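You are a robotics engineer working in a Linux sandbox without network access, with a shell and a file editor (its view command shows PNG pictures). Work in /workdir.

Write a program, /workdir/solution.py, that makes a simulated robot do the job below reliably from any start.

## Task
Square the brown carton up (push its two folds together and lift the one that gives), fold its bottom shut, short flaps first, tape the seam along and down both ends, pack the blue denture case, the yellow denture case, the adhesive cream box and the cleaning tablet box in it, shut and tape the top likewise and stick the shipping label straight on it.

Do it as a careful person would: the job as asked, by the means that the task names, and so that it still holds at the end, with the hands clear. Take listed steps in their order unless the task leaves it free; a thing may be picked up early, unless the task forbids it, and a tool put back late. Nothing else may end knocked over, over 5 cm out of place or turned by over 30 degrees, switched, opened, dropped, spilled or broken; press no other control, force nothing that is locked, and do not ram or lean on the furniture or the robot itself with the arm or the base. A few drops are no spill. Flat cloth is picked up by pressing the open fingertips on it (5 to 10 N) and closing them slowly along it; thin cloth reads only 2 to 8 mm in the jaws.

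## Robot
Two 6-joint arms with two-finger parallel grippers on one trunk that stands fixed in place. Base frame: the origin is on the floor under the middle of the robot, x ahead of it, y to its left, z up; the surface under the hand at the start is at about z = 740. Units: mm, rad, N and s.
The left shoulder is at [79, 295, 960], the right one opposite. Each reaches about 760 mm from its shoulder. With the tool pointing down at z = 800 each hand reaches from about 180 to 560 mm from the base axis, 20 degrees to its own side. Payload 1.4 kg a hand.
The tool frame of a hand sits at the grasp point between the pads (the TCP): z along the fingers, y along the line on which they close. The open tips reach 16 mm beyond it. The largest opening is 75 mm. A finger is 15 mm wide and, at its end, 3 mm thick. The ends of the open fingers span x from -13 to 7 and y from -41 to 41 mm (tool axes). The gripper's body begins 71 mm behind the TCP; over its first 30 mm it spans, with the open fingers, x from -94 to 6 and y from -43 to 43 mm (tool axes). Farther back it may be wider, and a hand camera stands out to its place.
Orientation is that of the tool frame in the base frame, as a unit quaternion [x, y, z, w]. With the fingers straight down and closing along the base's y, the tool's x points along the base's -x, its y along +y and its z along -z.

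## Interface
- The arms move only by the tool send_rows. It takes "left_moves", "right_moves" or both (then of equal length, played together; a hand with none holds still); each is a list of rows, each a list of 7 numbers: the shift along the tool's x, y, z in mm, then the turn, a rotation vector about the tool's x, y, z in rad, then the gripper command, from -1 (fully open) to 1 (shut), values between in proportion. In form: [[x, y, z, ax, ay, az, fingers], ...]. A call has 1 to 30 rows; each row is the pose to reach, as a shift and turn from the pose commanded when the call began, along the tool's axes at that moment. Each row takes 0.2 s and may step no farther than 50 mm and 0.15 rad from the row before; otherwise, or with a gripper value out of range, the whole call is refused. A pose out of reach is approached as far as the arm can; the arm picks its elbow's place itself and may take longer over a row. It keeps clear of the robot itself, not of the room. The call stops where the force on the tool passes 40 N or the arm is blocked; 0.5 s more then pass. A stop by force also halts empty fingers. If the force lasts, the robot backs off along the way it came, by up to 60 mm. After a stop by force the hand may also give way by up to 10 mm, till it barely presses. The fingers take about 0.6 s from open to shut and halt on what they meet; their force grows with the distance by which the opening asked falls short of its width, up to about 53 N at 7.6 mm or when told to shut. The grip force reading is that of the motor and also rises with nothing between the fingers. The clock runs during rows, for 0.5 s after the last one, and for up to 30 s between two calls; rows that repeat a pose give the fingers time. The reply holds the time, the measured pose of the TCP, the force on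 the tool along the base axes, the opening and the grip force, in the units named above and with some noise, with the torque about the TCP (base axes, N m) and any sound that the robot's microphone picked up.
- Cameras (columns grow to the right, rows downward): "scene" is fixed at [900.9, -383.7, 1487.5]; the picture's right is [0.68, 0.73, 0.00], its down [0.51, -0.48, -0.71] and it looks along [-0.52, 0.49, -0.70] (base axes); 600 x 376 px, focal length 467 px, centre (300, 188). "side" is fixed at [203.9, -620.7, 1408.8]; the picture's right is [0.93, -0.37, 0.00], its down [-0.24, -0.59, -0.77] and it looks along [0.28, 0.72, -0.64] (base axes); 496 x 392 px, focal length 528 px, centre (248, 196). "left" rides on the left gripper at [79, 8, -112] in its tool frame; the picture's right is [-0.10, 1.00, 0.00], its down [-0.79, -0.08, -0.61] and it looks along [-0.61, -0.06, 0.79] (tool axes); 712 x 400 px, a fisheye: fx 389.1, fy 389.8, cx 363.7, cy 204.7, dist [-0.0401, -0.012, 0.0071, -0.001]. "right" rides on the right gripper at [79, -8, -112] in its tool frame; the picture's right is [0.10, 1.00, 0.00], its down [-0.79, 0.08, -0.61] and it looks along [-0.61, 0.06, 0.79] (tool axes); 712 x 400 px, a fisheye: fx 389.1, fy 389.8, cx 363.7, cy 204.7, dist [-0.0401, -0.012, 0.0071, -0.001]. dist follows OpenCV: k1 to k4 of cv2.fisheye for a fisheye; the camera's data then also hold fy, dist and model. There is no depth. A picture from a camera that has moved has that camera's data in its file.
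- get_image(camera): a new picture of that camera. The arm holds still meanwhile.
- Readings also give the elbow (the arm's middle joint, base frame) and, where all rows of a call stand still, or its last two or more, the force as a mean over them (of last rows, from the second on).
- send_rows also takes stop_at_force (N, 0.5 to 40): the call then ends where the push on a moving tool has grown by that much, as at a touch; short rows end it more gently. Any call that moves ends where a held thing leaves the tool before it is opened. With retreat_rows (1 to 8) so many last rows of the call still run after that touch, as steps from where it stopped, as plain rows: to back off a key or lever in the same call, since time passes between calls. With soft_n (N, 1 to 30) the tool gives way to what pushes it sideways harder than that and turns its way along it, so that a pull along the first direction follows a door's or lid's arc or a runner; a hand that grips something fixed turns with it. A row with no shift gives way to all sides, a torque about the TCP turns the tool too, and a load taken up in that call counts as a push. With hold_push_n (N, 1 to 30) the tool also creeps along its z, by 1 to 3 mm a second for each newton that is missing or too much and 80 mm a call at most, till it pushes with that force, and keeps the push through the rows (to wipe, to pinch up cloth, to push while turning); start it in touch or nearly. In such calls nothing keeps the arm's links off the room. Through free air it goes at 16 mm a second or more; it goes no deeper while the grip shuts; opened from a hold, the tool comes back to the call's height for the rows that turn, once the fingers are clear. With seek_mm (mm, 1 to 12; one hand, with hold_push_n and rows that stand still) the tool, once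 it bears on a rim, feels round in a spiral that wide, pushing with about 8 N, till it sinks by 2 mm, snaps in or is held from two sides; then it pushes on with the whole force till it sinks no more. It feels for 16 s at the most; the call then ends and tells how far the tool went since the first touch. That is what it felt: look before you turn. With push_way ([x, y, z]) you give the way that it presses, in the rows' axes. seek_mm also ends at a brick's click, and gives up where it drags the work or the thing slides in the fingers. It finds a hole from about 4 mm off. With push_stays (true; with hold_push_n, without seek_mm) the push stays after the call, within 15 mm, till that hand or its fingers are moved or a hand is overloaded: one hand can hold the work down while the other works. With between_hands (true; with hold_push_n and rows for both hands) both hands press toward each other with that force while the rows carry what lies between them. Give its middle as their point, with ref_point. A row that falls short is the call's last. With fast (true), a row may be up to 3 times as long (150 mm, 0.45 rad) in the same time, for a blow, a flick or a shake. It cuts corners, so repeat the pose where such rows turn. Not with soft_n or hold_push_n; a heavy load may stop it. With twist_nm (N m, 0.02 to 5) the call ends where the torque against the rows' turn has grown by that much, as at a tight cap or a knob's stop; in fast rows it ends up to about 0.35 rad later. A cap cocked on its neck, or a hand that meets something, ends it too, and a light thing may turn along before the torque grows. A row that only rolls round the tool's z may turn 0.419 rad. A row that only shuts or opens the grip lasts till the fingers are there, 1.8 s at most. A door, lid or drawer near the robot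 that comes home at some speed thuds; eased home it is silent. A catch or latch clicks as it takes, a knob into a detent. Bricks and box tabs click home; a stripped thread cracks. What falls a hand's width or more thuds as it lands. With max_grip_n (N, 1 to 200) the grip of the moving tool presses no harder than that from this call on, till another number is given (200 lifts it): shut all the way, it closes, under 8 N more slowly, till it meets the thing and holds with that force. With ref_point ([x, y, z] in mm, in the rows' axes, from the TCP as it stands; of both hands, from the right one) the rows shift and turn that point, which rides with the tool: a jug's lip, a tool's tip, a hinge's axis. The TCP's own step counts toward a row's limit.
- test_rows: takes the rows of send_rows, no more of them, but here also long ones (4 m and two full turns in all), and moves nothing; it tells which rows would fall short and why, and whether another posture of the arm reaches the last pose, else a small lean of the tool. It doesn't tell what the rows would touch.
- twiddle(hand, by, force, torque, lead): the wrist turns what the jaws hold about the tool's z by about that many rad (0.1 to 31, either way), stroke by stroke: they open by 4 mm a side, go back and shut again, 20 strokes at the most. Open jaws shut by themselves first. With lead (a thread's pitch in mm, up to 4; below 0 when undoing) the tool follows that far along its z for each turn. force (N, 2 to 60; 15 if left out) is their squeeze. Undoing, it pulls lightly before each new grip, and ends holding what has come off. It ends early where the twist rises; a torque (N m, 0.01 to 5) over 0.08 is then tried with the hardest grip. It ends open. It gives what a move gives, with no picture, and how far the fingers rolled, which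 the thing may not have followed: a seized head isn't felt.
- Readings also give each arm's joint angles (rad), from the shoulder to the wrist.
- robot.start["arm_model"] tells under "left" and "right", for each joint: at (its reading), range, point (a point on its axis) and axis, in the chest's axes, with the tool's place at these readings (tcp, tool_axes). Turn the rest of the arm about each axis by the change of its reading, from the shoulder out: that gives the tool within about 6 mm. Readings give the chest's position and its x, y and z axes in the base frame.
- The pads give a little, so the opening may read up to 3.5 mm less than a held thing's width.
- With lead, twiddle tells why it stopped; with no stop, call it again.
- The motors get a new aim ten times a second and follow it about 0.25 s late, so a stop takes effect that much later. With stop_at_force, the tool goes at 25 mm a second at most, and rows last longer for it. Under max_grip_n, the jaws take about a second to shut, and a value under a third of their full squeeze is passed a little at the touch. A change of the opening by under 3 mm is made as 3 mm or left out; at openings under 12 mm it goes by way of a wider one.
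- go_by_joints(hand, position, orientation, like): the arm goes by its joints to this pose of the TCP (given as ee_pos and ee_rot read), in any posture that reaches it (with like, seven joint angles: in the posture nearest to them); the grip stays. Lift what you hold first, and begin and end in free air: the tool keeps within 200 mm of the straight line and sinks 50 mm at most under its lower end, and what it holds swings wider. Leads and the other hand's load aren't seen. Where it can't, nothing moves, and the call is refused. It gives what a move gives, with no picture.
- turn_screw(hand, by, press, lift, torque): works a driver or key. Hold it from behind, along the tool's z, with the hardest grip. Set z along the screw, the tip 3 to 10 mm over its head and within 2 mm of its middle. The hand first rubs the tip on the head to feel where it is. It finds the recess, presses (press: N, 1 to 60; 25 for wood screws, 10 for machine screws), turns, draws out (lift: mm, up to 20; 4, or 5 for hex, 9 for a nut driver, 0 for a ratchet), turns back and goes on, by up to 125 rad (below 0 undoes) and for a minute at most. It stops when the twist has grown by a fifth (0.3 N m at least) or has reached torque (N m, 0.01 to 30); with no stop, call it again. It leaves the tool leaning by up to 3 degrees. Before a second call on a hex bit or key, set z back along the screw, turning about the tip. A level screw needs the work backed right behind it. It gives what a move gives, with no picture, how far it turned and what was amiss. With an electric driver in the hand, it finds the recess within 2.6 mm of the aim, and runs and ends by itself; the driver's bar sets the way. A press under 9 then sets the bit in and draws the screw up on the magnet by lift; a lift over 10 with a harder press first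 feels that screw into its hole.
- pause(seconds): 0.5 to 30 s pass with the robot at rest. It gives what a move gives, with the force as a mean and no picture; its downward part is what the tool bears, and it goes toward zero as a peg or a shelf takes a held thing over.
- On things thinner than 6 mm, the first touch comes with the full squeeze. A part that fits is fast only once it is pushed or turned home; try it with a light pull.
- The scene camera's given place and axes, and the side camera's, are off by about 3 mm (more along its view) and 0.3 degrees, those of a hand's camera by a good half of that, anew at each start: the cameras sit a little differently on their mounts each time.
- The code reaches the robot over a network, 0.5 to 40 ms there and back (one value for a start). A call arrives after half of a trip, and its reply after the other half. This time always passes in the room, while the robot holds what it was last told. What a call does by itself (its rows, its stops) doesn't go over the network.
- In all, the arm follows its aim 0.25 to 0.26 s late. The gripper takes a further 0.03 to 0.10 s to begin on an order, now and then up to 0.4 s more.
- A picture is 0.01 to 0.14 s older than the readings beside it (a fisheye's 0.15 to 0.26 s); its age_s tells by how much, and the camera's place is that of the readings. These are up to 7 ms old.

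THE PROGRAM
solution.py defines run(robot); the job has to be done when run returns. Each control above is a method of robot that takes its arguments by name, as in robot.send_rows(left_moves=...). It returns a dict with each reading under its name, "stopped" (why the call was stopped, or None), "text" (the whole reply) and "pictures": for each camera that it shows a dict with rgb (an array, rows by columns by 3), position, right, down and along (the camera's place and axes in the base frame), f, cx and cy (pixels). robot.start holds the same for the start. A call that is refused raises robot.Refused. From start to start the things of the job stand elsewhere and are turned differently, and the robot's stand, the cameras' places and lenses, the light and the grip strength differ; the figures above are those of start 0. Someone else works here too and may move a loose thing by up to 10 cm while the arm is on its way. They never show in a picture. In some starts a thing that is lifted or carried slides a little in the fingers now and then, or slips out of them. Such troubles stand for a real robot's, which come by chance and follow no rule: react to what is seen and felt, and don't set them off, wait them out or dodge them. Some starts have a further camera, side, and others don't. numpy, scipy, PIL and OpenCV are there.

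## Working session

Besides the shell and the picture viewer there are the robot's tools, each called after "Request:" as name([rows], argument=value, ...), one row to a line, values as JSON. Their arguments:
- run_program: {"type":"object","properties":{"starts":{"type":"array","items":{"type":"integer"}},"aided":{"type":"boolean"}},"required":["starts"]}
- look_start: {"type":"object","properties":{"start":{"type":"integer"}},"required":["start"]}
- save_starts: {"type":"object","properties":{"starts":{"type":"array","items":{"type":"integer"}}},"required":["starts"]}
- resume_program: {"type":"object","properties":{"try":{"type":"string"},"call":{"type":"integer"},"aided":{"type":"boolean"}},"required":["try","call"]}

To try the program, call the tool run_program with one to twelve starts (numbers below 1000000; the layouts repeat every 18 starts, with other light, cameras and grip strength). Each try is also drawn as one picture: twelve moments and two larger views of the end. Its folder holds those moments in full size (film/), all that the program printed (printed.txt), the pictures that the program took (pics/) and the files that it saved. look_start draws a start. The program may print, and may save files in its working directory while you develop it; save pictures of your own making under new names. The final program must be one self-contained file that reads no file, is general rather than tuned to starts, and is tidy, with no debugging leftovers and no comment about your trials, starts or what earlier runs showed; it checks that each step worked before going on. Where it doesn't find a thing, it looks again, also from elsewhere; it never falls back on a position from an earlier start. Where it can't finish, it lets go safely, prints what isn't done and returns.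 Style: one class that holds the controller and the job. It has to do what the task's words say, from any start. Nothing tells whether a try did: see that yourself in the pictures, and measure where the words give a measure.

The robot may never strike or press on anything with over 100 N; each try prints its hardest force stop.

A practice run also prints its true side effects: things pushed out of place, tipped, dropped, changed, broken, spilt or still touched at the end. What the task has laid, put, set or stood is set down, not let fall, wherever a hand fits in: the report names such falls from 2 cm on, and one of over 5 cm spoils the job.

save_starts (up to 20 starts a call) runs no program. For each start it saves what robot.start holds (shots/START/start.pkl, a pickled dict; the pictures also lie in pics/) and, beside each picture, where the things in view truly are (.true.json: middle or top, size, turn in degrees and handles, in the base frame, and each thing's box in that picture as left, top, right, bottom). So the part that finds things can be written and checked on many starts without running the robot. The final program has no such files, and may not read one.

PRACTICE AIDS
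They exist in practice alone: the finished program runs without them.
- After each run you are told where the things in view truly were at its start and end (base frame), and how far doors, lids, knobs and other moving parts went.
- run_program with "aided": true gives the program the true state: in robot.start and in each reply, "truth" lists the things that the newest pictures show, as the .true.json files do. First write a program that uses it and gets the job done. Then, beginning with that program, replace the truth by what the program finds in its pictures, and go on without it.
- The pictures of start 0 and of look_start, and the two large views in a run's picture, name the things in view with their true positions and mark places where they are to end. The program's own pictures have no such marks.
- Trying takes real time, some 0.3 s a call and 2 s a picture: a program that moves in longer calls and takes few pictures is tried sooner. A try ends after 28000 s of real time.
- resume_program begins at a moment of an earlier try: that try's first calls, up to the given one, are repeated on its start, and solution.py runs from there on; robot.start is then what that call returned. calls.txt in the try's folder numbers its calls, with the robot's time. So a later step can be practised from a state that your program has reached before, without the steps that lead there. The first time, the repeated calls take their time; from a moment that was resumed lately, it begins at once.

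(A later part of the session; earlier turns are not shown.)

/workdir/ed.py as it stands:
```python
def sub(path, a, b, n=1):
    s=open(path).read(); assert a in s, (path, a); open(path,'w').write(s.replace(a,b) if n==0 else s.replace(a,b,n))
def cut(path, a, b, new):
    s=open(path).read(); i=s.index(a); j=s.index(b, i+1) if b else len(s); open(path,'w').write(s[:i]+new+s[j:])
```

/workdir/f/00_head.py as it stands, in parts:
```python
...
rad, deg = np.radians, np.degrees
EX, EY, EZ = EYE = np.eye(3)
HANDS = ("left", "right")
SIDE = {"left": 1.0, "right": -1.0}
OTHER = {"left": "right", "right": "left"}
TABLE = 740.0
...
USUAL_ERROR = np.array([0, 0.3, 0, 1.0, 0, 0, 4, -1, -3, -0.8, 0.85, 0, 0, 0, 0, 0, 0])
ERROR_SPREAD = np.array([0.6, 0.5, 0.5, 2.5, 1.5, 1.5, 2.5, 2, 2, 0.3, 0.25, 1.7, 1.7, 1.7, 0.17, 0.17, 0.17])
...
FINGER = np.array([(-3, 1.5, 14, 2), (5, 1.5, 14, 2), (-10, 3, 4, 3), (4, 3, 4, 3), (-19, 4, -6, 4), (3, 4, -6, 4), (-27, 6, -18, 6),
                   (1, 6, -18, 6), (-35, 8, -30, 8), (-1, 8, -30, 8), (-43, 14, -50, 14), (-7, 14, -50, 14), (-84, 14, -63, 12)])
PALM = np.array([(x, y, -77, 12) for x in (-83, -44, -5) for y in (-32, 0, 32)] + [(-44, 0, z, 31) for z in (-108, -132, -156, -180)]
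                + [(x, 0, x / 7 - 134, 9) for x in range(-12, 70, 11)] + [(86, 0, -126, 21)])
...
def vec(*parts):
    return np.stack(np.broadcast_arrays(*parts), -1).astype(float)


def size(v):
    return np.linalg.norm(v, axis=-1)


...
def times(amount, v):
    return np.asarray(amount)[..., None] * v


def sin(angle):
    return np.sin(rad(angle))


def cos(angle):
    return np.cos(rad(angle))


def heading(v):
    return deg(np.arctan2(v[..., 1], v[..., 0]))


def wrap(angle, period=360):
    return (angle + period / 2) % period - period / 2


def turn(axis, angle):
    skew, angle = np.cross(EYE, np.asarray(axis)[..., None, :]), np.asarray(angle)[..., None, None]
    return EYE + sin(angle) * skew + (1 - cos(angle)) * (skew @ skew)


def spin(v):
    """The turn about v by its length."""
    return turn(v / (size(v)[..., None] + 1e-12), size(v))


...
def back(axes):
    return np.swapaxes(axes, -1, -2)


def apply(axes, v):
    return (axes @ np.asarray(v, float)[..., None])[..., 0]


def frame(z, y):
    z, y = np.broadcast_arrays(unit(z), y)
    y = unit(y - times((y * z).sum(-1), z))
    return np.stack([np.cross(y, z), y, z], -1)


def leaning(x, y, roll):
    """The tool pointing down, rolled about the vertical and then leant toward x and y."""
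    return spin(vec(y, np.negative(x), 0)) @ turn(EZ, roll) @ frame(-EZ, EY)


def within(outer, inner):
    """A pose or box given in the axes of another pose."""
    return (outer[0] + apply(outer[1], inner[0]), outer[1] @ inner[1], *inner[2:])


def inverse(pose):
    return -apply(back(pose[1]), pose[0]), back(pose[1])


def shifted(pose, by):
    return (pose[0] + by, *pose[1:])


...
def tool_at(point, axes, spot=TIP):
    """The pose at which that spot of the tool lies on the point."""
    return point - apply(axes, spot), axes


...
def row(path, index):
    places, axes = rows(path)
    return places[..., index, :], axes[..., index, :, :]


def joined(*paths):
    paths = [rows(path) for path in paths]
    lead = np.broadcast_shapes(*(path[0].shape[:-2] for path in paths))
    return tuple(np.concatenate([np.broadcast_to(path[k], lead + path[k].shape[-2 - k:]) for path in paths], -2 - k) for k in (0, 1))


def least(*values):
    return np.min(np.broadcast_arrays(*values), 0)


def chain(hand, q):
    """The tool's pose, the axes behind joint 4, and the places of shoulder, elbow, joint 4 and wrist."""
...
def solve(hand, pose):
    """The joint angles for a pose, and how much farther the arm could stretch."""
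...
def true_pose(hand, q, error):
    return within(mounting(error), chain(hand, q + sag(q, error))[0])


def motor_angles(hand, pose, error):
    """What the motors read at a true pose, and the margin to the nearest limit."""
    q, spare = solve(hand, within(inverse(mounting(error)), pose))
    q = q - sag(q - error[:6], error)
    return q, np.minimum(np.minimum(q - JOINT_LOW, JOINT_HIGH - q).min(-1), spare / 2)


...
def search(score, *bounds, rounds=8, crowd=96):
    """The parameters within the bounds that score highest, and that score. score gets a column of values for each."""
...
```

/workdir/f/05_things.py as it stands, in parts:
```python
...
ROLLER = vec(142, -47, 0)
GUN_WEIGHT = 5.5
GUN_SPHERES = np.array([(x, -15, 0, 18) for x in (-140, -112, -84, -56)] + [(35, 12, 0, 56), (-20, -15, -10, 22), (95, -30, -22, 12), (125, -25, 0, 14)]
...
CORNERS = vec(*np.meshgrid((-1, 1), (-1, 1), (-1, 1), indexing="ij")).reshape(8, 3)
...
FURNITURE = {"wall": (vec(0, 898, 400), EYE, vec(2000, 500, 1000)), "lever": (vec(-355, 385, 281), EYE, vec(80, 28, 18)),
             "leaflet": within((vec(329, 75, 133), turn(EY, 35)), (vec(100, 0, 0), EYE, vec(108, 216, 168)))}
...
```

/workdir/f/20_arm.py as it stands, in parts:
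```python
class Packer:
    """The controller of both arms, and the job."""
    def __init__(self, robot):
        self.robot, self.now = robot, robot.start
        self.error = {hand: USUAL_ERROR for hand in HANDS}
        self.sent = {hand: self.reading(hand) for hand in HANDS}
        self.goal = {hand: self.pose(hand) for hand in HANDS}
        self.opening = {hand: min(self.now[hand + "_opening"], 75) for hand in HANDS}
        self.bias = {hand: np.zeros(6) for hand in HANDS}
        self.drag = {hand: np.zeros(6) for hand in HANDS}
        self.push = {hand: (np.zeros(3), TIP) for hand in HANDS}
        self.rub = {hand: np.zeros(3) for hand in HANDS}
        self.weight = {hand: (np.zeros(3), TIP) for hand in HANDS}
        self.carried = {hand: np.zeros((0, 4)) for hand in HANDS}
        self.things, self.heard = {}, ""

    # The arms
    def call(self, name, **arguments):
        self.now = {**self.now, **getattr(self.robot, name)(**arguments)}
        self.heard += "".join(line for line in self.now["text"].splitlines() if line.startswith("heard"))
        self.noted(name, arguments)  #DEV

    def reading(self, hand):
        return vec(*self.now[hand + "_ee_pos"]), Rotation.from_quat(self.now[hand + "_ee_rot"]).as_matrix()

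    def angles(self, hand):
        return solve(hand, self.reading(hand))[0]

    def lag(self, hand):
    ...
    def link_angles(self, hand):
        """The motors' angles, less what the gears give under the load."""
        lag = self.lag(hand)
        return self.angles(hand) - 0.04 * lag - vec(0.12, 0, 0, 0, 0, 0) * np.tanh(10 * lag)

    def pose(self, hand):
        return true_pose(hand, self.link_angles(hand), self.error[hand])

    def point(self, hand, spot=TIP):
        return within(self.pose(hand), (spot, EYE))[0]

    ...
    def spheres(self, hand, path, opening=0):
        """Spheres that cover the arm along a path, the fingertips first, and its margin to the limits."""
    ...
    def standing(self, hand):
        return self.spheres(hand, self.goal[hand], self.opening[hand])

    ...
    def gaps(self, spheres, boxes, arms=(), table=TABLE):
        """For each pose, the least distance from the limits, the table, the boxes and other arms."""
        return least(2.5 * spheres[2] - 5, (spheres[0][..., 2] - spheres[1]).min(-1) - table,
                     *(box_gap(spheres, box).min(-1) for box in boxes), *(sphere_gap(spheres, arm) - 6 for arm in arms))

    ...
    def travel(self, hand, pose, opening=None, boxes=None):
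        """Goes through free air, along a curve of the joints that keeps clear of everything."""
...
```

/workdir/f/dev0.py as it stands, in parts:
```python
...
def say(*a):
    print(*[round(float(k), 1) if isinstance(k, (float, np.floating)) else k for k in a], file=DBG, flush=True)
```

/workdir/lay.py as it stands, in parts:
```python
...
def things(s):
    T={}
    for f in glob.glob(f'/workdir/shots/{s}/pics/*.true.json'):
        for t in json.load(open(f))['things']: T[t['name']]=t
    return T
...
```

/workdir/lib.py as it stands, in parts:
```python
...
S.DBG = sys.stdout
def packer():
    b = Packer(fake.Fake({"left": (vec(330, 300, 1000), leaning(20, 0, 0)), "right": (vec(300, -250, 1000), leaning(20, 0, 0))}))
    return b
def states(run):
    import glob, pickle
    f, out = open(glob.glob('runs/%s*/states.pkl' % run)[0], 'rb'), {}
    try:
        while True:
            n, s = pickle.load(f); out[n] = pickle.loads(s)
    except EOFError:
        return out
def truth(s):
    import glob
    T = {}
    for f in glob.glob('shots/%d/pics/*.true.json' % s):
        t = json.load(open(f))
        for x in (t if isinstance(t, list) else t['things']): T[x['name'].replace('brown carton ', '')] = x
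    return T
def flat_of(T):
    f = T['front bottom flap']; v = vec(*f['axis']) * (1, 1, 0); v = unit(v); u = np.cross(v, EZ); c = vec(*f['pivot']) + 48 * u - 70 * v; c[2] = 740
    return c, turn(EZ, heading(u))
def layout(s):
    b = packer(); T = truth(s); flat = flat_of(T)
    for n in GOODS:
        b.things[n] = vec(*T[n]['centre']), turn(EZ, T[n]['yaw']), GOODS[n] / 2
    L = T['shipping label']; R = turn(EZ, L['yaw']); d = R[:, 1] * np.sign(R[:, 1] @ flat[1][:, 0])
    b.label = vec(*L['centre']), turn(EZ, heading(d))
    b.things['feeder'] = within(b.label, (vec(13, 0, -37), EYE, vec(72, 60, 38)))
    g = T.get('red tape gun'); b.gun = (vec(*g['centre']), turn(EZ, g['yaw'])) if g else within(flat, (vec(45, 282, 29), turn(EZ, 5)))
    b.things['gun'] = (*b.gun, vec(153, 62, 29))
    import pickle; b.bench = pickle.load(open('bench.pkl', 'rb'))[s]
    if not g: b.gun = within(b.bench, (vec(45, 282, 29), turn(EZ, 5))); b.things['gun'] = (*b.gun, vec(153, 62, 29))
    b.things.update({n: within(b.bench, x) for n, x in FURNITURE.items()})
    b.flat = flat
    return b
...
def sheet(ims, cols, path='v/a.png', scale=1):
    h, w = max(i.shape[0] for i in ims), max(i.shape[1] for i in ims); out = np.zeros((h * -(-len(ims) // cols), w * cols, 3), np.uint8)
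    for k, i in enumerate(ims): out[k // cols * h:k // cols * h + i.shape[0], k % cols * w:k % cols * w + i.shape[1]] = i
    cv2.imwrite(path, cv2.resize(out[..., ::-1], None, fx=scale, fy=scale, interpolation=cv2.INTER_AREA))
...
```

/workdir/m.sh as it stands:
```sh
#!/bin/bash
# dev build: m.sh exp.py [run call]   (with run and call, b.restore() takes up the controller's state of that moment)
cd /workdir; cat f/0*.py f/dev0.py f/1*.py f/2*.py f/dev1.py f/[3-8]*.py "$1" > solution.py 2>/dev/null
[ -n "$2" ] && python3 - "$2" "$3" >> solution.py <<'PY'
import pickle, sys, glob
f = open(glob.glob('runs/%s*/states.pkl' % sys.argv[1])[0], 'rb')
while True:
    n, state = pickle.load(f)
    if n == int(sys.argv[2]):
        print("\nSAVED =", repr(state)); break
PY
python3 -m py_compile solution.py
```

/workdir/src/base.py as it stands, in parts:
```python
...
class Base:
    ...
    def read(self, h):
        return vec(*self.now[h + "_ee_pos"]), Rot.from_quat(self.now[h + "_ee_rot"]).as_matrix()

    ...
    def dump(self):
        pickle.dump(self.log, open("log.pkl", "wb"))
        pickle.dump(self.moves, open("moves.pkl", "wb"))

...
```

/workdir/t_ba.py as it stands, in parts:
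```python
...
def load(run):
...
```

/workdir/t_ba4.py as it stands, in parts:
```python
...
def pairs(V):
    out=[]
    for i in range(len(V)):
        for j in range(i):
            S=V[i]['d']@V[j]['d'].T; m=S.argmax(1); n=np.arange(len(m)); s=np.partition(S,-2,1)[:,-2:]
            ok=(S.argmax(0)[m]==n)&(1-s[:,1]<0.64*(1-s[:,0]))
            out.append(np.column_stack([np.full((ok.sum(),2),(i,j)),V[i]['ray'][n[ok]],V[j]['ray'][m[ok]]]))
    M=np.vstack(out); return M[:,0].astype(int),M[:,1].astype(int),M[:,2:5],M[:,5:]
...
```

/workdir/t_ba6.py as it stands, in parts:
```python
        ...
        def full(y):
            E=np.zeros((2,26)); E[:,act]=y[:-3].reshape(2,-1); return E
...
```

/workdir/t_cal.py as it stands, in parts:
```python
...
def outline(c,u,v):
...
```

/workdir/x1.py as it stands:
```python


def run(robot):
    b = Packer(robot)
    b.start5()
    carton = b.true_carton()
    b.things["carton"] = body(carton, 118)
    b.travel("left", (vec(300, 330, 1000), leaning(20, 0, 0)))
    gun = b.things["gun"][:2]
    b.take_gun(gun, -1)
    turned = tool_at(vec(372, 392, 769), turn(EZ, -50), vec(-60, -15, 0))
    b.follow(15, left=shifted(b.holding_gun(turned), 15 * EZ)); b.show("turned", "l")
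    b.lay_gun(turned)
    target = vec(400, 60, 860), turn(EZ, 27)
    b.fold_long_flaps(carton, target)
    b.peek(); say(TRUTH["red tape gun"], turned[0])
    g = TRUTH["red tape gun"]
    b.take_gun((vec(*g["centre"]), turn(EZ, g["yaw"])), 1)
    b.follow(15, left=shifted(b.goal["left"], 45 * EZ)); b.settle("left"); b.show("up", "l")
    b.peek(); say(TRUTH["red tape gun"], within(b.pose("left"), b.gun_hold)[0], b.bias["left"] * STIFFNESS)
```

```bash
cd /workdir && cat ed.py && python3 - <<'E'
from ed import *
open('f/10_see.py','w').write('''

# Colours as ranges: the least and most hue, the least and most saturation, the least brightness against the table's, and their worth.
COLOURS = {"carton": [(20, 46, 0.23, 0.5, 0.2, 1), (20, 60, 0.4, 2, 0.2, 0)], "tape": [(20, 48, 0.5, 2, 0.2, 1)], "gun": [(-15, 36, 0.48, 2, 0.2, 1)],
           "label": [(-99, 399, -1, 0.2, 2.0, 1)], "blue denture case": [(195, 230, 0.36, 2, 0.3, 1)], "yellow denture case": [(34, 62, 0.5, 2, 0.6, 1)],
           "cleaning tablet box": [(236, 295, 0.11, 2, 0.5, 1)], "adhesive cream box": [(-99, 399, -1, 0.12, 1.75, 1), (125, 180, 0.2, 2, 0.6, 1)]}
# A finger's and the palm's corners, as the hand's own camera sees them.
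FINGER_RIM = np.array([(x, y, z) for x, z, thick in ((7, 16, 3), (-5, 16, 3), (7, -45, 29), (7, -62, 29), (-55, -42, 28), (-97, -56, 28)) for y in (-1, thick)])
PALM_RIM = np.array([(x, y, z) for x in (-97, 8) for y in range(-50, 51, 10) for z in (-60, -88)])
LENS = vec(79, 0, -112)


def aimed(target, far, axes, off=25):
    """The tool's pose at which its camera has the target that far away, and that far off the fingers' line."""
    return tool_at(target, axes, LENS + times(far, vec(-sin(off), 0, cos(off))))


def camera_pose(picture):
    return vec(*picture["position"]), vec(*(picture[axis] for axis in ("right", "down", "along")))


def view_of(camera, picture):
    rgb = np.asarray(picture["rgb"])
    return dict(camera=camera, rgb=rgb, planes=cv2.split(cv2.GaussianBlur(rgb, (0, 0), 0.8)), clear=np.ones(rgb.shape[:2], np.uint8), pose=camera_pose(picture),
                focal=vec(picture["f"], picture.get("fy", picture["f"])), centre=vec(picture["cx"], picture["cy"]), bend=picture.get("dist"))


def to_pixels(view, points):
    local = (points - view["pose"][0]) @ view["pose"][1]
    off = size(local[..., :2]) + 1e-9
    angle = np.minimum(np.arctan2(off, local[..., 2]), 1.5)
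    out = np.tan(angle) if view["bend"] is None else angle * np.polyval([*view["bend"][::-1], 1], angle ** 2)
    return view["centre"] + view["focal"] * times(out / off, local[..., :2])


def to_rays(view, pixels):
    """The pixels' directions in the camera's axes."""
    flat = (pixels - view["centre"]) / view["focal"]
    out = size(flat) + 1e-9
    angle = np.arctan(out)
    for _ in range(0 if view["bend"] is None else 6):
        angle = out / np.polyval([*view["bend"][::-1], 1], angle ** 2)
    return np.concatenate([times(np.sin(angle) / out, flat), np.cos(angle)[..., None]], -1)


def sample(image, pixels):
    return ndimage.map_coordinates(image, [pixels[..., 1], pixels[..., 0]], np.float32, order=1)


def colour(view, pixels):
    return np.stack([sample(plane, pixels) for plane in view["planes"]], -1)


def cover_hull(view, points):
    hull = cv2.convexHull(to_pixels(view, points).astype(np.int32))
    cv2.polylines(cv2.fillConvexPoly(view["clear"], hull, 0), [hull], True, 0, 9)


def cover_spheres(view, centres, radii):
    radii = view["focal"][0] * 1.1 * np.minimum(radii / size(centres - view["pose"][0]), 1)
    for centre, radius in zip(to_pixels(view, centres).astype(int).tolist(), radii):
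        cv2.circle(view["clear"], centre, int(radius), 0, -1)


def likeness(rgb, name):
    """From -1 to 1, how much these colours, in shares of the table's, are that thing's."""
    hue, saturation, brightness = np.moveaxis(cv2.cvtColor(np.float32(rgb).reshape(1, -1, 3), cv2.COLOR_RGB2HSV).reshape(rgb.shape), -1, 0)
    hue = (hue + 40) % 360 - 40
    return np.max([least((hue - first) / 4, (last - hue) / 4, (saturation - pale) / 0.04, (deep - saturation) / 0.04, (brightness / dark - 1) / 0.15, worth)
                   for first, last, pale, deep, dark, worth in COLOURS[name]], 0).clip(-1)


def entry(eye, rays, box):
    """At which share of each ray the box begins, and across which of its axes."""
    start, half = (np.float32(v)[..., None] for v in (apply(back(box[1]), eye - box[0]), box[2]))
    pace = 1 / (np.float32(back(box[1])) @ np.float32(rays.T) + 1e-9)
    middle, depth = -start * pace, half * abs(pace)
    near, far = np.moveaxis(middle - depth, -2, 0), np.moveaxis(middle + depth, -2, 0)
    first, last = np.maximum(np.maximum(*near[:2]), near[2]), np.minimum(np.minimum(*far[:2]), far[2])
    return np.where((first < last) & (first > 0), first, np.inf), (first == near[1]) + np.uint8(2) * (first == near[2])


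def faces(eye, rays, boxes):
    """For each ray, a number for the face that it meets first, or 0."""
    nearest, face = np.float32(np.inf), np.uint8(0)
    for k, box in enumerate(boxes):
        share, axis = entry(eye, rays, box)
        nearest, face = np.minimum(share, nearest), np.where(share < nearest, axis + np.uint8(3 * k + 1), face)
    return face


def matches(views):
    """Rows of two views' numbers, how many such rows they have, and a ray of each toward what seems the same spot."""
    sift, seen, found = cv2.SIFT_create(1000, contrastThreshold=0.02), [], []
    for i, view in enumerate(views):
        keys, marks = sift.detectAndCompute(cv2.cvtColor(view["rgb"], cv2.COLOR_RGB2GRAY), cv2.erode(view["clear"], np.ones((7, 7))))
        if len(keys) > 9:
            marks, rays = np.sqrt(marks / marks.sum(1, keepdims=True)), to_rays(view, np.array([key.pt for key in keys]) - 0.25)
            for j, other_marks, other_rays in seen:
                apart = 1 - marks @ other_marks.T
                best, two = apart.argmin(1), np.partition(apart, 1, 1)[:, :2]
                sure = (apart.argmin(0)[best] == np.arange(len(marks))) & (two[:, 0] < 0.64 * two[:, 1])
                found.append(np.c_[np.full((sure.sum(), 3), (i, j, sure.sum())), rays[sure], other_rays[best[sure]]])
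            seen.append((i, marks, rays))
    return np.vstack(found)


def crossing(eyes, axes, pairs):
    """By how many pixels the paired rays miss each other, and whether they meet at a likely place."""
    i, j = pairs[:, :2].T.astype(int)
    one, other, base = np.einsum("nij,nj->ni", axes[i], pairs[:, 3:6]), np.einsum("nij,nj->ni", axes[j], pairs[:, 6:]), eyes[j] - eyes[i]
    normal = np.cross(one, other)
    square = (normal ** 2).sum(1) + 1e-9
    far = np.array([(np.cross(base, ray) * normal).sum(1) / square for ray in (other, one)])
    return 390 * (normal * base).sum(1) / np.sqrt(square) / (np.hypot(*far) + 1e-9), (far > 80).all(0) & (far < 1200).all(0) & (square > 0.01)
''')
s=open('f/05_things.py').read()
s=s.replace("GUN_WEIGHT = 5.5","GUN_WEIGHT = 4.7")
s+='''# The edges of the bench and of the mat on it: their ends, and the direction across them.
BENCH_RIMS = [(np.linspace(*ends, 30), across) for *ends, across in (
    ((-165, -410, 0), (-165, -10, 0), EX), ((-165, 0, 0), (-165, 400, 0), EX), ((-160, -420, 0), (440, -420, 0), EY),
    ((-160, 405, 0), (340, 405, 0), EY), ((447, -410, 0), (447, -140, 0), EX))]


def level(x, y, yaw, z=TABLE):
    return vec(x, y, z), turn(EZ, yaw)


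def panels(carton, shear=0, upper=(0, 0, 0, 0), lower=(0, 0, 0, 0)):
    """The walls and flaps of a carton that is out of square by the shear, with the flaps folded in by those angles."""
    boxes = []
    for facing, *angles in zip((0, 90, 180, 270), upper, lower):
        long = facing % 180 > 0
        wall = within(carton, (turn(EZ, facing + shear * long)[..., 0] * (70 if long else 95), turn(EZ, facing + shear * (not long))))
        boxes.append(within(wall, (vec(1.75, 0, 0), EYE, vec(1.75, 95 if long else 70, 48))))
        for end, angle in zip((1, -1), angles):
            crease = within(wall, (vec(0, 0, end * (48 if long else 44.5)), turn(EY, -end * np.asarray(angle))))
            boxes.append(within(crease, (vec(1.75, 0, 35 * end), EYE, vec(1.75, 95 if long else 64, 35))))
    return boxes


def lying(x, y, yaw, shear=0):
    """The carton on a long wall, with its bottom toward the robot."""
    return within(level(x, y, yaw, TABLE + 3.5 + 70 * cos(shear)), (np.zeros(3), frame(-EX, EZ)))


def gun_parts(gun):
    return [within(gun, box) for box in [(vec(-90, -15.5, -3), EYE, vec(63, 10.5, 17))]
            + [(vec(35, 12, 2), turn(EZ, yaw), vec(51, 13.7, 25)) for yaw in range(0, 180, 30)]]
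'''
open('f/05_things.py','w').write(s)
sub('f/20_arm.py','''        return solve(hand, self.reading(hand))[0]
''','''        return deg(np.delete(self.now[hand + "_joint angles"], 2))
''')
sub('f/20_arm.py','''        self.things, self.heard = {}, ""
''','''        self.mount = {hand: within(inverse(chain(hand, self.angles(hand))[0]), camera_pose(self.now["pictures"][hand])) for hand in HANDS}
        self.offset = {camera: np.zeros(3) for camera in self.now["pictures"] if camera not in HANDS}
        self.grey, self.things, self.heard = {}, {}, ""
        self.bench = level(420, 110, 0)
''')
open('f/30_look.py','w').write('''
    # Seeing

    def lens(self, hand, q, error):
        return within(true_pose(hand, q, error), (self.mount[hand][0] + error[11:14], spin(error[14:]) @ self.mount[hand][1]))

    def view(self, camera):
        """The camera's latest picture at its true pose, with the arms marked as hiding what is behind them."""
        view = view_of(camera, self.now["pictures"][camera])
        if camera in HANDS:
            view["angles"] = solve(camera, within(view["pose"], inverse(self.mount[camera])))[0] + self.link_angles(camera) - self.angles(camera)
            view["pose"] = self.lens(camera, view["angles"], self.error[camera])
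            finger = FINGER_RIM + (0, self.now[camera + "_opening"] / 2, 0)
            for rim in finger, finger * (1, -1, 1), PALM_RIM:
                cover_hull(view, self.point(camera, rim))
        else:
            view["pose"] = shifted(view["pose"], self.offset[camera])
        for hand in HANDS:
            centres, radii, _ = self.spheres(hand, self.pose(hand), self.now[hand + "_opening"])
            own = 2 * len(FINGER) + len(PALM)
            shown = slice(own, own + len(self.carried[hand])) if hand == camera else slice(None)
            cover_spheres(view, centres[0, shown], radii[shown] + 7)
        self.keep(view)  #DEV
        return view

    def look(self, *cameras):
        self.call("pause", seconds=0.5)
        views = []
        for camera in cameras or (*HANDS, *self.offset):
            self.call("get_image", camera=camera)
            views.append(self.view(camera))
        return views

    def balance(self, views):
        """Takes the table's colour in each camera as grey."""
        points = within(self.bench, (vec(*np.mgrid[-130:220:8, -380:380:8], 0).reshape(-1, 3), EYE))[0]
        for camera in {view["camera"] for view in views}:
            seen = [(view, to_pixels(view, points)) for view in views if view["camera"] == camera]
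            rgb = np.vstack([colour(view, pixels[sample(view["clear"], pixels) > 0.99]) for view, pixels in seen] + [np.full((9, 3), 90)])
            self.grey[camera] = np.median(rgb[np.argsort(rgb.max(1))[:len(rgb) // 2]], 0)

    def sight(self, view, points, hiding):
        """The colours at those points, and whether they are in plain view."""
        pixels, rays = to_pixels(view, points), points - view["pose"][0]
        plain = np.all([sample(view["clear"], pixels) > 0.99] + [entry(view["pose"][0], rays, box)[0] > 1 for box in hiding], 0)
        return colour(view, pixels) / self.grey[view["camera"]], plain

    def find(self, name, model, views):
        """The place and turn at which the thing's colour best fills its outline, as seen from above."""
        boxes, room = model(0, 0, np.arange(0, 360, 10)), self.room(name)
        top = max(np.max(box[0][..., 2] + apply(abs(box[1]), box[2])[..., 2]) for box in boxes)
        grid = vec(*np.mgrid[150:830:5, -450:750:5], top - 4)
        points, votes, count = grid.reshape(-1, 3), -0.3, 0.6
        for view in views:
            rgb, plain = self.sight(view, points, room)
            votes, count = votes + plain * likeness(rgb, name), count + plain
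        chart = np.float32(votes / count).reshape(grid.shape[:2])
        near = vec(*np.mgrid[-200:201:5, -200:201:5], 0).reshape(-1, 3)
        outlines = np.float32(faces(1e5 * EZ, near - 1e5 * EZ, boxes) > 0).reshape(-1, 81, 81)
        filled = np.array([cv2.filter2D(chart, -1, outline / outline.sum()) for outline in outlines])
        k, i, j = np.unravel_index(filled.argmax(), filled.shape)
        return *grid[i, j, :2], 10 * k

    def fit(self, name, model, guess, spans, views, hiding=None, shading=0):
        """The model's parameters at which its boxes best cover the thing's colour, and its faces even shades; and how well they do."""
        guess, spans, chance = vec(*guess), vec(*spans), np.random.default_rng(0)
        best, hiding = guess, self.room(name) if hiding is None else hiding

        def samples(reach, count=2400):
            boxes = model(*(best + reach * spans * chance.uniform(-1, 1, (count // len(model(*best)), len(best)))).T)
            shares = chance.uniform(-2, 2, (len(boxes), count // len(boxes), 3)).clip(-1, 1)
            points = np.vstack([box[0] + apply(box[1], share * box[2]) for box, share in zip(boxes, shares)])
            points += chance.normal(0, 4, points.shape)
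            for view in views:
                rgb, plain = self.sight(view, points, hiding)
                if plain.sum() > 9:
                    eye, worth = view["pose"][0], 1 if view["camera"] in HANDS else 0.5
                    yield eye, points[plain] - eye, worth * likeness(rgb[plain], name), np.log(rgb[plain].sum(1) + 0.3)

        def score(tried, eye, rays, like, shade):
            face = np.broadcast_to(faces(eye, rays, tried), (9, len(rays)))
            total = (face > 0) @ like
            if shading:
                bins, weight = (face + 40 * np.arange(9)[:, None]).ravel(), np.tile(like.clip(0), 9)
                total += shading * (np.bincount(bins, weight * np.tile(shade, 9), 360) ** 2 / (np.bincount(bins, weight, 360) + 1e-6)).reshape(9, -1).sum(1)
            return total

        for reach in 1, 1, 0.5, 0.25, 0.12, 0.06:
            seen = list(samples(reach))
            for step in reach * np.diag(spans)[spans > 0]:
                tried = best + np.linspace(-1, 1, 9)[:, None] * step
                boxes = model(*tried.T)
                best = tried[np.argmax(sum(score(boxes, *one) for one in seen) - 8 * size((tried - guess) / (spans + 1e-9)) ** 2)]
        seen = [(faces(eye, rays, model(*best)) > 0, like) for eye, rays, like, _ in samples(0)]
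        inside, outside = (sum(like[hit == side].sum() for hit, like in seen) / (30 + sum(abs(like[hit == side]).sum() for hit, like in seen)) for side in (1, 0))
        return best, (inside - outside) / 2

    def find_bench(self, views, near, span):
        """Finds the bench by its edges, and with it what stands round it."""
        def score(x, y, yaw):
            total = 0
            for view, (rim, across) in itertools.product(views, BENCH_RIMS):
                pixels = [to_pixels(view, within(level(x, y, yaw), (rim + side * apart * across, EYE))[0]) for side in (-1, 1)]
                step = np.subtract(*(np.log(colour(view, side) + 10) for side in pixels))
                plain = least(*(sample(view["clear"], side) for side in pixels))
                total = total + size(times(plain, np.clip(5 * step - 4 * step.mean(-1, keepdims=True), -0.3, 0.3)).mean(-2))
            return total

        for apart, reach in (20, span), (7, (20, 20, 4)):
            near = search(score, *zip(np.subtract(near, reach), np.add(near, reach)))[0]
        self.bench = level(*near)
        self.things.update({name: within(self.bench, box) for name, box in FURNITURE.items()})
        self.balance(views)
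        return near
''')
s=open('f/dev1.py').read()
s+='''
    def keep(self, view):
        if type(self.robot).__name__ == "Fake": return
        with open("views.pkl", "ab") as f:
            pickle.dump({**{k: v for k, v in view.items() if k not in ("planes", "rgb", "clear")}, "png": cv2.imencode(".png", view["rgb"])[1], "clear": cv2.imencode(".png", view["clear"])[1],
                         "call": getattr(self, "calls", 0), "truth": self.now.get("truth")}, f)
'''
open('f/dev1.py','w').write(s)
E
cat > fake.py <<'E'
"""An ideal robot for offline use."""
import sys, json, time, pickle, numpy as np
from scipy.spatial.transform import Rotation as Rot
class Fake:
    Refused = KeyError
    def __init__(s, start=5):
        s.start = pickle.load(open('shots/%d/start.pkl' % start, 'rb'))
        s.P = {h: (np.array(s.start[h + '_ee_pos']), Rot.from_quat(s.start[h + '_ee_rot']).as_matrix()) for h in ('left', 'right')}; s.truth = []; s.t = 0
    def reply(s):
        import solution as S
        r = dict(stopped=None, text="", pictures=s.start['pictures'], truth=s.truth, time=s.t)
        for h, (p, R) in s.P.items():
            r.update({h + "_ee_pos": list(p), h + "_ee_rot": list(Rot.from_matrix(R).as_quat()), h + "_opening": 20.0, h + "_grip_force": 0, h + "_contact_force": [0, 0, 0],
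                      h + "_joint angles": np.insert(np.radians(S.solve(h, (p, R))[0]), 2, 0)})
        return r
    def send_rows(s, left_moves=None, right_moves=None, **k):
        s.t += 0.5 + 0.2 * len(left_moves or right_moves)
        for h, m in (("left", left_moves), ("right", right_moves)):
            if m:
                a = np.vstack([np.zeros(7), m]); assert len(m) <= 30 and np.linalg.norm(np.diff(a[:, :3], axis=0), axis=1).max() < 50
                assert (Rot.from_rotvec(a[1:, 3:6]) * Rot.from_rotvec(a[:-1, 3:6]).inv()).magnitude().max() < .15
                p, R = s.P[h]; s.P[h] = p + R @ m[-1][:3], R @ Rot.from_rotvec(m[-1][3:6]).as_matrix()
        return s.reply()
    def go_by_joints(s, hand, position, orientation, **k):
        s.P[hand] = np.array(position), Rot.from_quat(orientation).as_matrix(); return s.reply()
    def pause(s, seconds): s.t += seconds; return s.reply()
    def get_image(s, **k): return s.reply()
E
python3 - <<'E'
from ed import *
cut('lib.py','def packer():','def states(run)','''def packer(s=5):
    return Packer(fake.Fake(s))
def views(run):
    import glob, pickle
    f, out = open(glob.glob('runs/%s/views.pkl' % run)[0], 'rb'), []
    try:
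        while True:
            v = pickle.load(f); v['rgb'] = cv2.imdecode(v.pop('png'), 1); v['clear'] = cv2.imdecode(v['clear'], 0)
            v['planes'] = cv2.split(cv2.GaussianBlur(v['rgb'], (0, 0), 0.8)); out.append(v)
            v['T'] = {t['name'].replace('brown carton ', ''): t for t in v.pop('truth') or []}
    except EOFError:
        return out
def draw(v, boxes=(), scale=1):
    im = cv2.resize((v['rgb'] * (0.55 + 0.45 * v['clear'][..., None]) + (1 - v['clear'][..., None]) * vec(0, 0, 50)).astype(np.uint8), None, fx=scale, fy=scale, interpolation=cv2.INTER_CUBIC)
    for box in boxes:
        C = within(box[:2], (CORNERS * box[2], EYE))[0]
        for i in range(8):
            for k in (1, 2, 4):
                if not i & k: cv2.polylines(im, [(((to_pixels(v, np.linspace(C[i], C[i | k], 9)) + .5) * scale - .5).clip(-3000, 3000) * 8).astype(np.int32)], False, (0, 255, 0), 1, cv2.LINE_AA, 3)
    return im
''')
E
cat x0.py; ./m.sh x0.py; cat > t_first.py <<'E'
from lib import *
import pickle, time
B = pickle.load(open('bench.pkl', 'rb')); ims = []
for s in range(18):
    b = packer(s); t = time.time()
    V = [b.view(c) for c in sys.argv[1:]]
    b.balance(V)
    model = lambda x, y, yaw: panels(lying(x, y, yaw, -88), -88)
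    g = b.find('carton', model, V); t1 = time.time()
    g = (*g[:2], wrap(g[2], 180))
    x, q = b.fit('carton', model, g, (25, 25, 8), V); t2 = time.time()
    f = flat_of(truth(s)); ft = vec(*f[0][:2], heading(f[1][:, 0]))
    n = b.find_bench(V, x, (70, 70, 25))
    print(s, vec(*g) - ft, x - ft, round(q, 2), 'bench', n - vec(*B[s][0][:2], heading(B[s][1][:, 0])), '%.1f %.1f %.1f' % (t1 - t, t2 - t1, time.time() - t2))
    if s in (1, 12): ims += [draw(v, model(*x)) for v in V]
sheet(ims, 3, scale=.7)
E
python3 t_first.py left right scene
```

```text
def sub(path, a, b, n=1):
    s=open(path).read(); assert a in s, (path, a); open(path,'w').write(s.replace(a,b) if n==0 else s.replace(a,b,n))
def cut(path, a, b, new):
    s=open(path).read(); i=s.index(a); j=s.index(b, i+1) if b else len(s); open(path,'w').write(s[:i]+new+s[j:])
def run(robot): pass
0 [1.4 2.9 1.1] [3.7 7.2 1.3] 0.71 bench [ 4.3 -3.   1.6] 0.2 0.2 0.5
1 [ 7.8 -1.6  4.3] [ 0.9 -8.2 -1.6] 0.52 bench [11.   2.7 -1.8] 0.2 0.2 0.5
2 [-2.  -4.8  1.5] [-13.3  -0.9  -1.3] 0.42 bench [-11.8  -1.1   1. ] 0.2 0.2 0.5
3 [ 1.6 -3.6 -3.9] [-8.2 -5.1 -0.2] 0.72 bench [-1.9 -7.5 -0.5] 0.2 0.2 0.5
4 [1.2 4.4 5.7] [-3.5 -0.2  3.9] 0.53 bench [ 0.7 -1.3  1.4] 0.2 0.2 0.6
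5 [ 5.2 -5.5 -4. ] [ 4.9 -4.4 -2.2] 0.62 bench [-2.3 -5.6 -0.4] 0.2 0.2 0.5
6 [0.3 6.7 3.4] [-4.7  7.9 -0.7] 0.57 bench [ 0.4 -0.8  0.3] 0.2 0.2 0.5
7 [6.1 1.  6.7] [-0.9  6.   0.1] 0.59 bench [ 5.  -0.6  0.3] 0.2 0.2 0.5
8 [  1.6 -10.5  -2.9] [ 9.4 -7.7 -3.3] 0.58 bench [ 7.8 -9.8 -1.4] 0.2 0.2 0.5
9 [ 1.6 -8.  -1.1] [ 2.8 -6.8  0.4] 0.77 bench [ -0.4 -11.8   0.5] 0.2 0.2 0.5
10 [-1.8 -6.  -2.3] [ 0.2 -4.4  1.1] 0.77 bench [  1.4 -10.5   0.1] 0.2 0.2 0.5
11 [-4.8  1.8  4.2] [-7.5 -1.3 -0. ] 0.71 bench [-6.1 -4.3  0.6] 0.2 0.2 0.5
12 [-4.5 -1.3 -1.5] [-5.9 -0.1 -0.9] 0.65 bench [-1.1  2.5  0.3] 0.2 0.2 0.5
13 [-9.3  9.6  2. ] [-9.3 11.2 -0.6] 0.68 bench [-8.5 -9.2  0.6] 0.2 0.2 0.6
14 [ -3.4 -10.1  -4.6] [ 1.1 -9.2  0.5] 0.69 bench [-5.1 -8.7 -0.1] 0.2 0.2 0.5
15 [-0.1 -0.3  3.1] [-5.   0.5  0.2] 0.55 bench [-96.5  -2.1  -0.2] 0.2 0.2 0.5
16 [-1.2  4.3  6.9] [3.8 8.1 0.7] 0.61 bench [35.1  4.1 -2.1] 0.2 0.2 0.5
17 [-6.8 -6.5  3.9] [-7.2 -5.8 -1.3] 0.68 bench [-6.  -5.8 -1.2] 0.2 0.2 0.5
```

```bash
cd /workdir && python3 - <<'E'
from ed import *
s=open('f/30_look.py').read()
s+='''
    def watch(self, hand, target, *avoid, far=400):
        """Brings a free hand to its own side, clear of those spheres, with its camera on the target."""
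        room, others = self.room(), [self.standing(OTHER[hand]), *map(all_of, avoid)]

        def score(away, *lean):
            pose = aimed(target, away, leaning(*lean))
            off = size(within(pose, (LENS, EYE))[0] - target - far * vec(-0.35, 0.5 * SIDE[hand], 0.8))
            return (least(self.gaps(self.spheres(hand, pose, 75), room, others), 45) - off / 8 - abs(lean[2]) / 10)[:, 0]

        (away, *lean), best = search(score, (far - 60, far + 200), (-30, 70), (-60, 60), (-120, 120), crowd=48)
        say("watch", hand, vec(away, *lean), best) if best < 15 else 0  #DEV
        self.travel(hand, aimed(target, away, leaning(*lean)), 75)

    def survey(self, hand):
        """Pictures of the table from postures that differ as much as they can."""
        u, v, far, *lean = np.random.default_rng(0).uniform((-40, -200, 270, -50, -70, -180), (160, 240, 420, 80, 70, 180), (5000, 6)).T
        poses = aimed(within(self.bench, (vec(u, v, 0), EYE))[0], far, leaning(*lean), 28)
        free = np.flatnonzero(self.gaps(self.spheres(hand, poses), self.room(), [self.standing(OTHER[hand])]) > 35)
        q, chosen, views = motor_angles(hand, poses, self.error[hand])[0], [free[0]], []
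        while len(chosen) < 14:
            chosen.append(free[size((q[free, None] - q[chosen]) * (2, 2, 2, 1.5, 1.5, 1)).min(1).argmax()])
        while chosen:
            nearest = chosen.pop(abs(q[chosen] - self.angles(hand)).max(1).argmin())
            self.travel(hand, row(poses, nearest), 0)
            views += self.look(hand)
        return views

    def calibrate(self, views):
        """Finds the arms' errors, at which the rays to the same spots meet best."""
        pairs, q = matches(views), {hand: np.array([view["angles"] for view in views if view["camera"] == hand]) for hand in HANDS}

        def lenses(shares):
            for hand, share in zip(HANDS, shares.reshape(2, -1)):
                self.error[hand] = USUAL_ERROR + ERROR_SPREAD * share
                self.error[hand][6] += 10 * share[3]
            return joined(*(self.lens(hand, q[hand], self.error[hand]) for hand in HANDS))

        steps = np.eye(2 * len(USUAL_ERROR))
        shares = np.zeros(len(steps))
        for blur in 25, 15, 9, 5, 3, 2, 1.2, 0.8, 0.8, 0.8:
            miss, likely = crossing(*lenses(shares), pairs)
            weight = likely / (blur + miss ** 2 / blur) / np.sqrt(1 + pairs[:, 2] / 15)
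            slopes = np.array([crossing(*lenses(shares + step / 1000), pairs)[0] - miss for step in steps]) * 1000 * weight
            shares -= np.linalg.solve(slopes @ slopes.T + steps, slopes @ (miss * weight) + shares)
        for view, *pose in zip(views, *lenses(shares)):
            view["pose"] = pose
        say("pairs", len(pairs), (likely & (abs(miss) < 1.5)).sum(), "%.2f" % np.median(abs(miss[likely & (abs(miss) < 3)])))  #DEV
'''
open('f/30_look.py','w').write(s)
sub('f/05_things.py','def gun_parts','''def flat_panels(x, y, yaw, up=0):
    return panels(shifted(lying(x, y, yaw, -88), times(up, EZ)), -88)


def gun_parts''')
open('x1.py','w').write('''

def run(robot):
    b = Packer(robot)
    V = [b.view(c) for c in ("left", "right", "scene")]
    b.balance(V)
    x, y, yaw = b.find("carton", flat_panels, V)
    flat, _ = b.fit("carton", flat_panels, (x, y, wrap(yaw, 180)), (25, 25, 8), V)
    b.find_bench(V, flat + (24, 14, -5), (35, 40, 20))
    b.things["clutter"] = within(b.bench, (vec(100, 0, 0), EYE, vec(260, 420, 80)))
    b.watch("right", b.bench[0] - 250 * b.bench[1][:, 1])
    b.survey("left")
    b.watch("left", b.bench[0] + 220 * b.bench[1][:, 1])
    b.survey("right")
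    b.watch("right", b.bench[0] - 250 * b.bench[1][:, 1])
    b.look()
    say(b.now["time"])
''')
E
./m.sh x1.py; cat > t_dry.py <<'E'
from lib import *
import time
for s in map(int, sys.argv[1:]):
    t = time.time(); r = fake.Fake(s); print('start', s); run(r); print(round(time.time() - t), 's real', round(r.t), 's sim')
E
python3 t_dry.py $(seq 0 17)
```

```text
start 0
109.0
4 s real 109 s sim
start 1
101.0
4 s real 101 s sim
start 2
110.5
2 s real 111 s sim
start 3
115.1
5 s real 115 s sim
start 4
110.9
3 s real 111 s sim
start 5
107.1
5 s real 107 s sim
start 6
111.8
3 s real 112 s sim
start 7
103.4
3 s real 103 s sim
start 8
116.3
5 s real 116 s sim
start 9
108.6
5 s real 109 s sim
start 10
106.9
5 s real 107 s sim
start 11
110.3
4 s real 110 s sim
start 12
104.7
3 s real 105 s sim
start 13
106.9
4 s real 107 s sim
start 14
108.8
5 s real 109 s sim
start 15
106.4
5 s real 106 s sim
start 16
102.0
3 s real 102 s sim
start 17
104.2
4 s real 104 s sim
```

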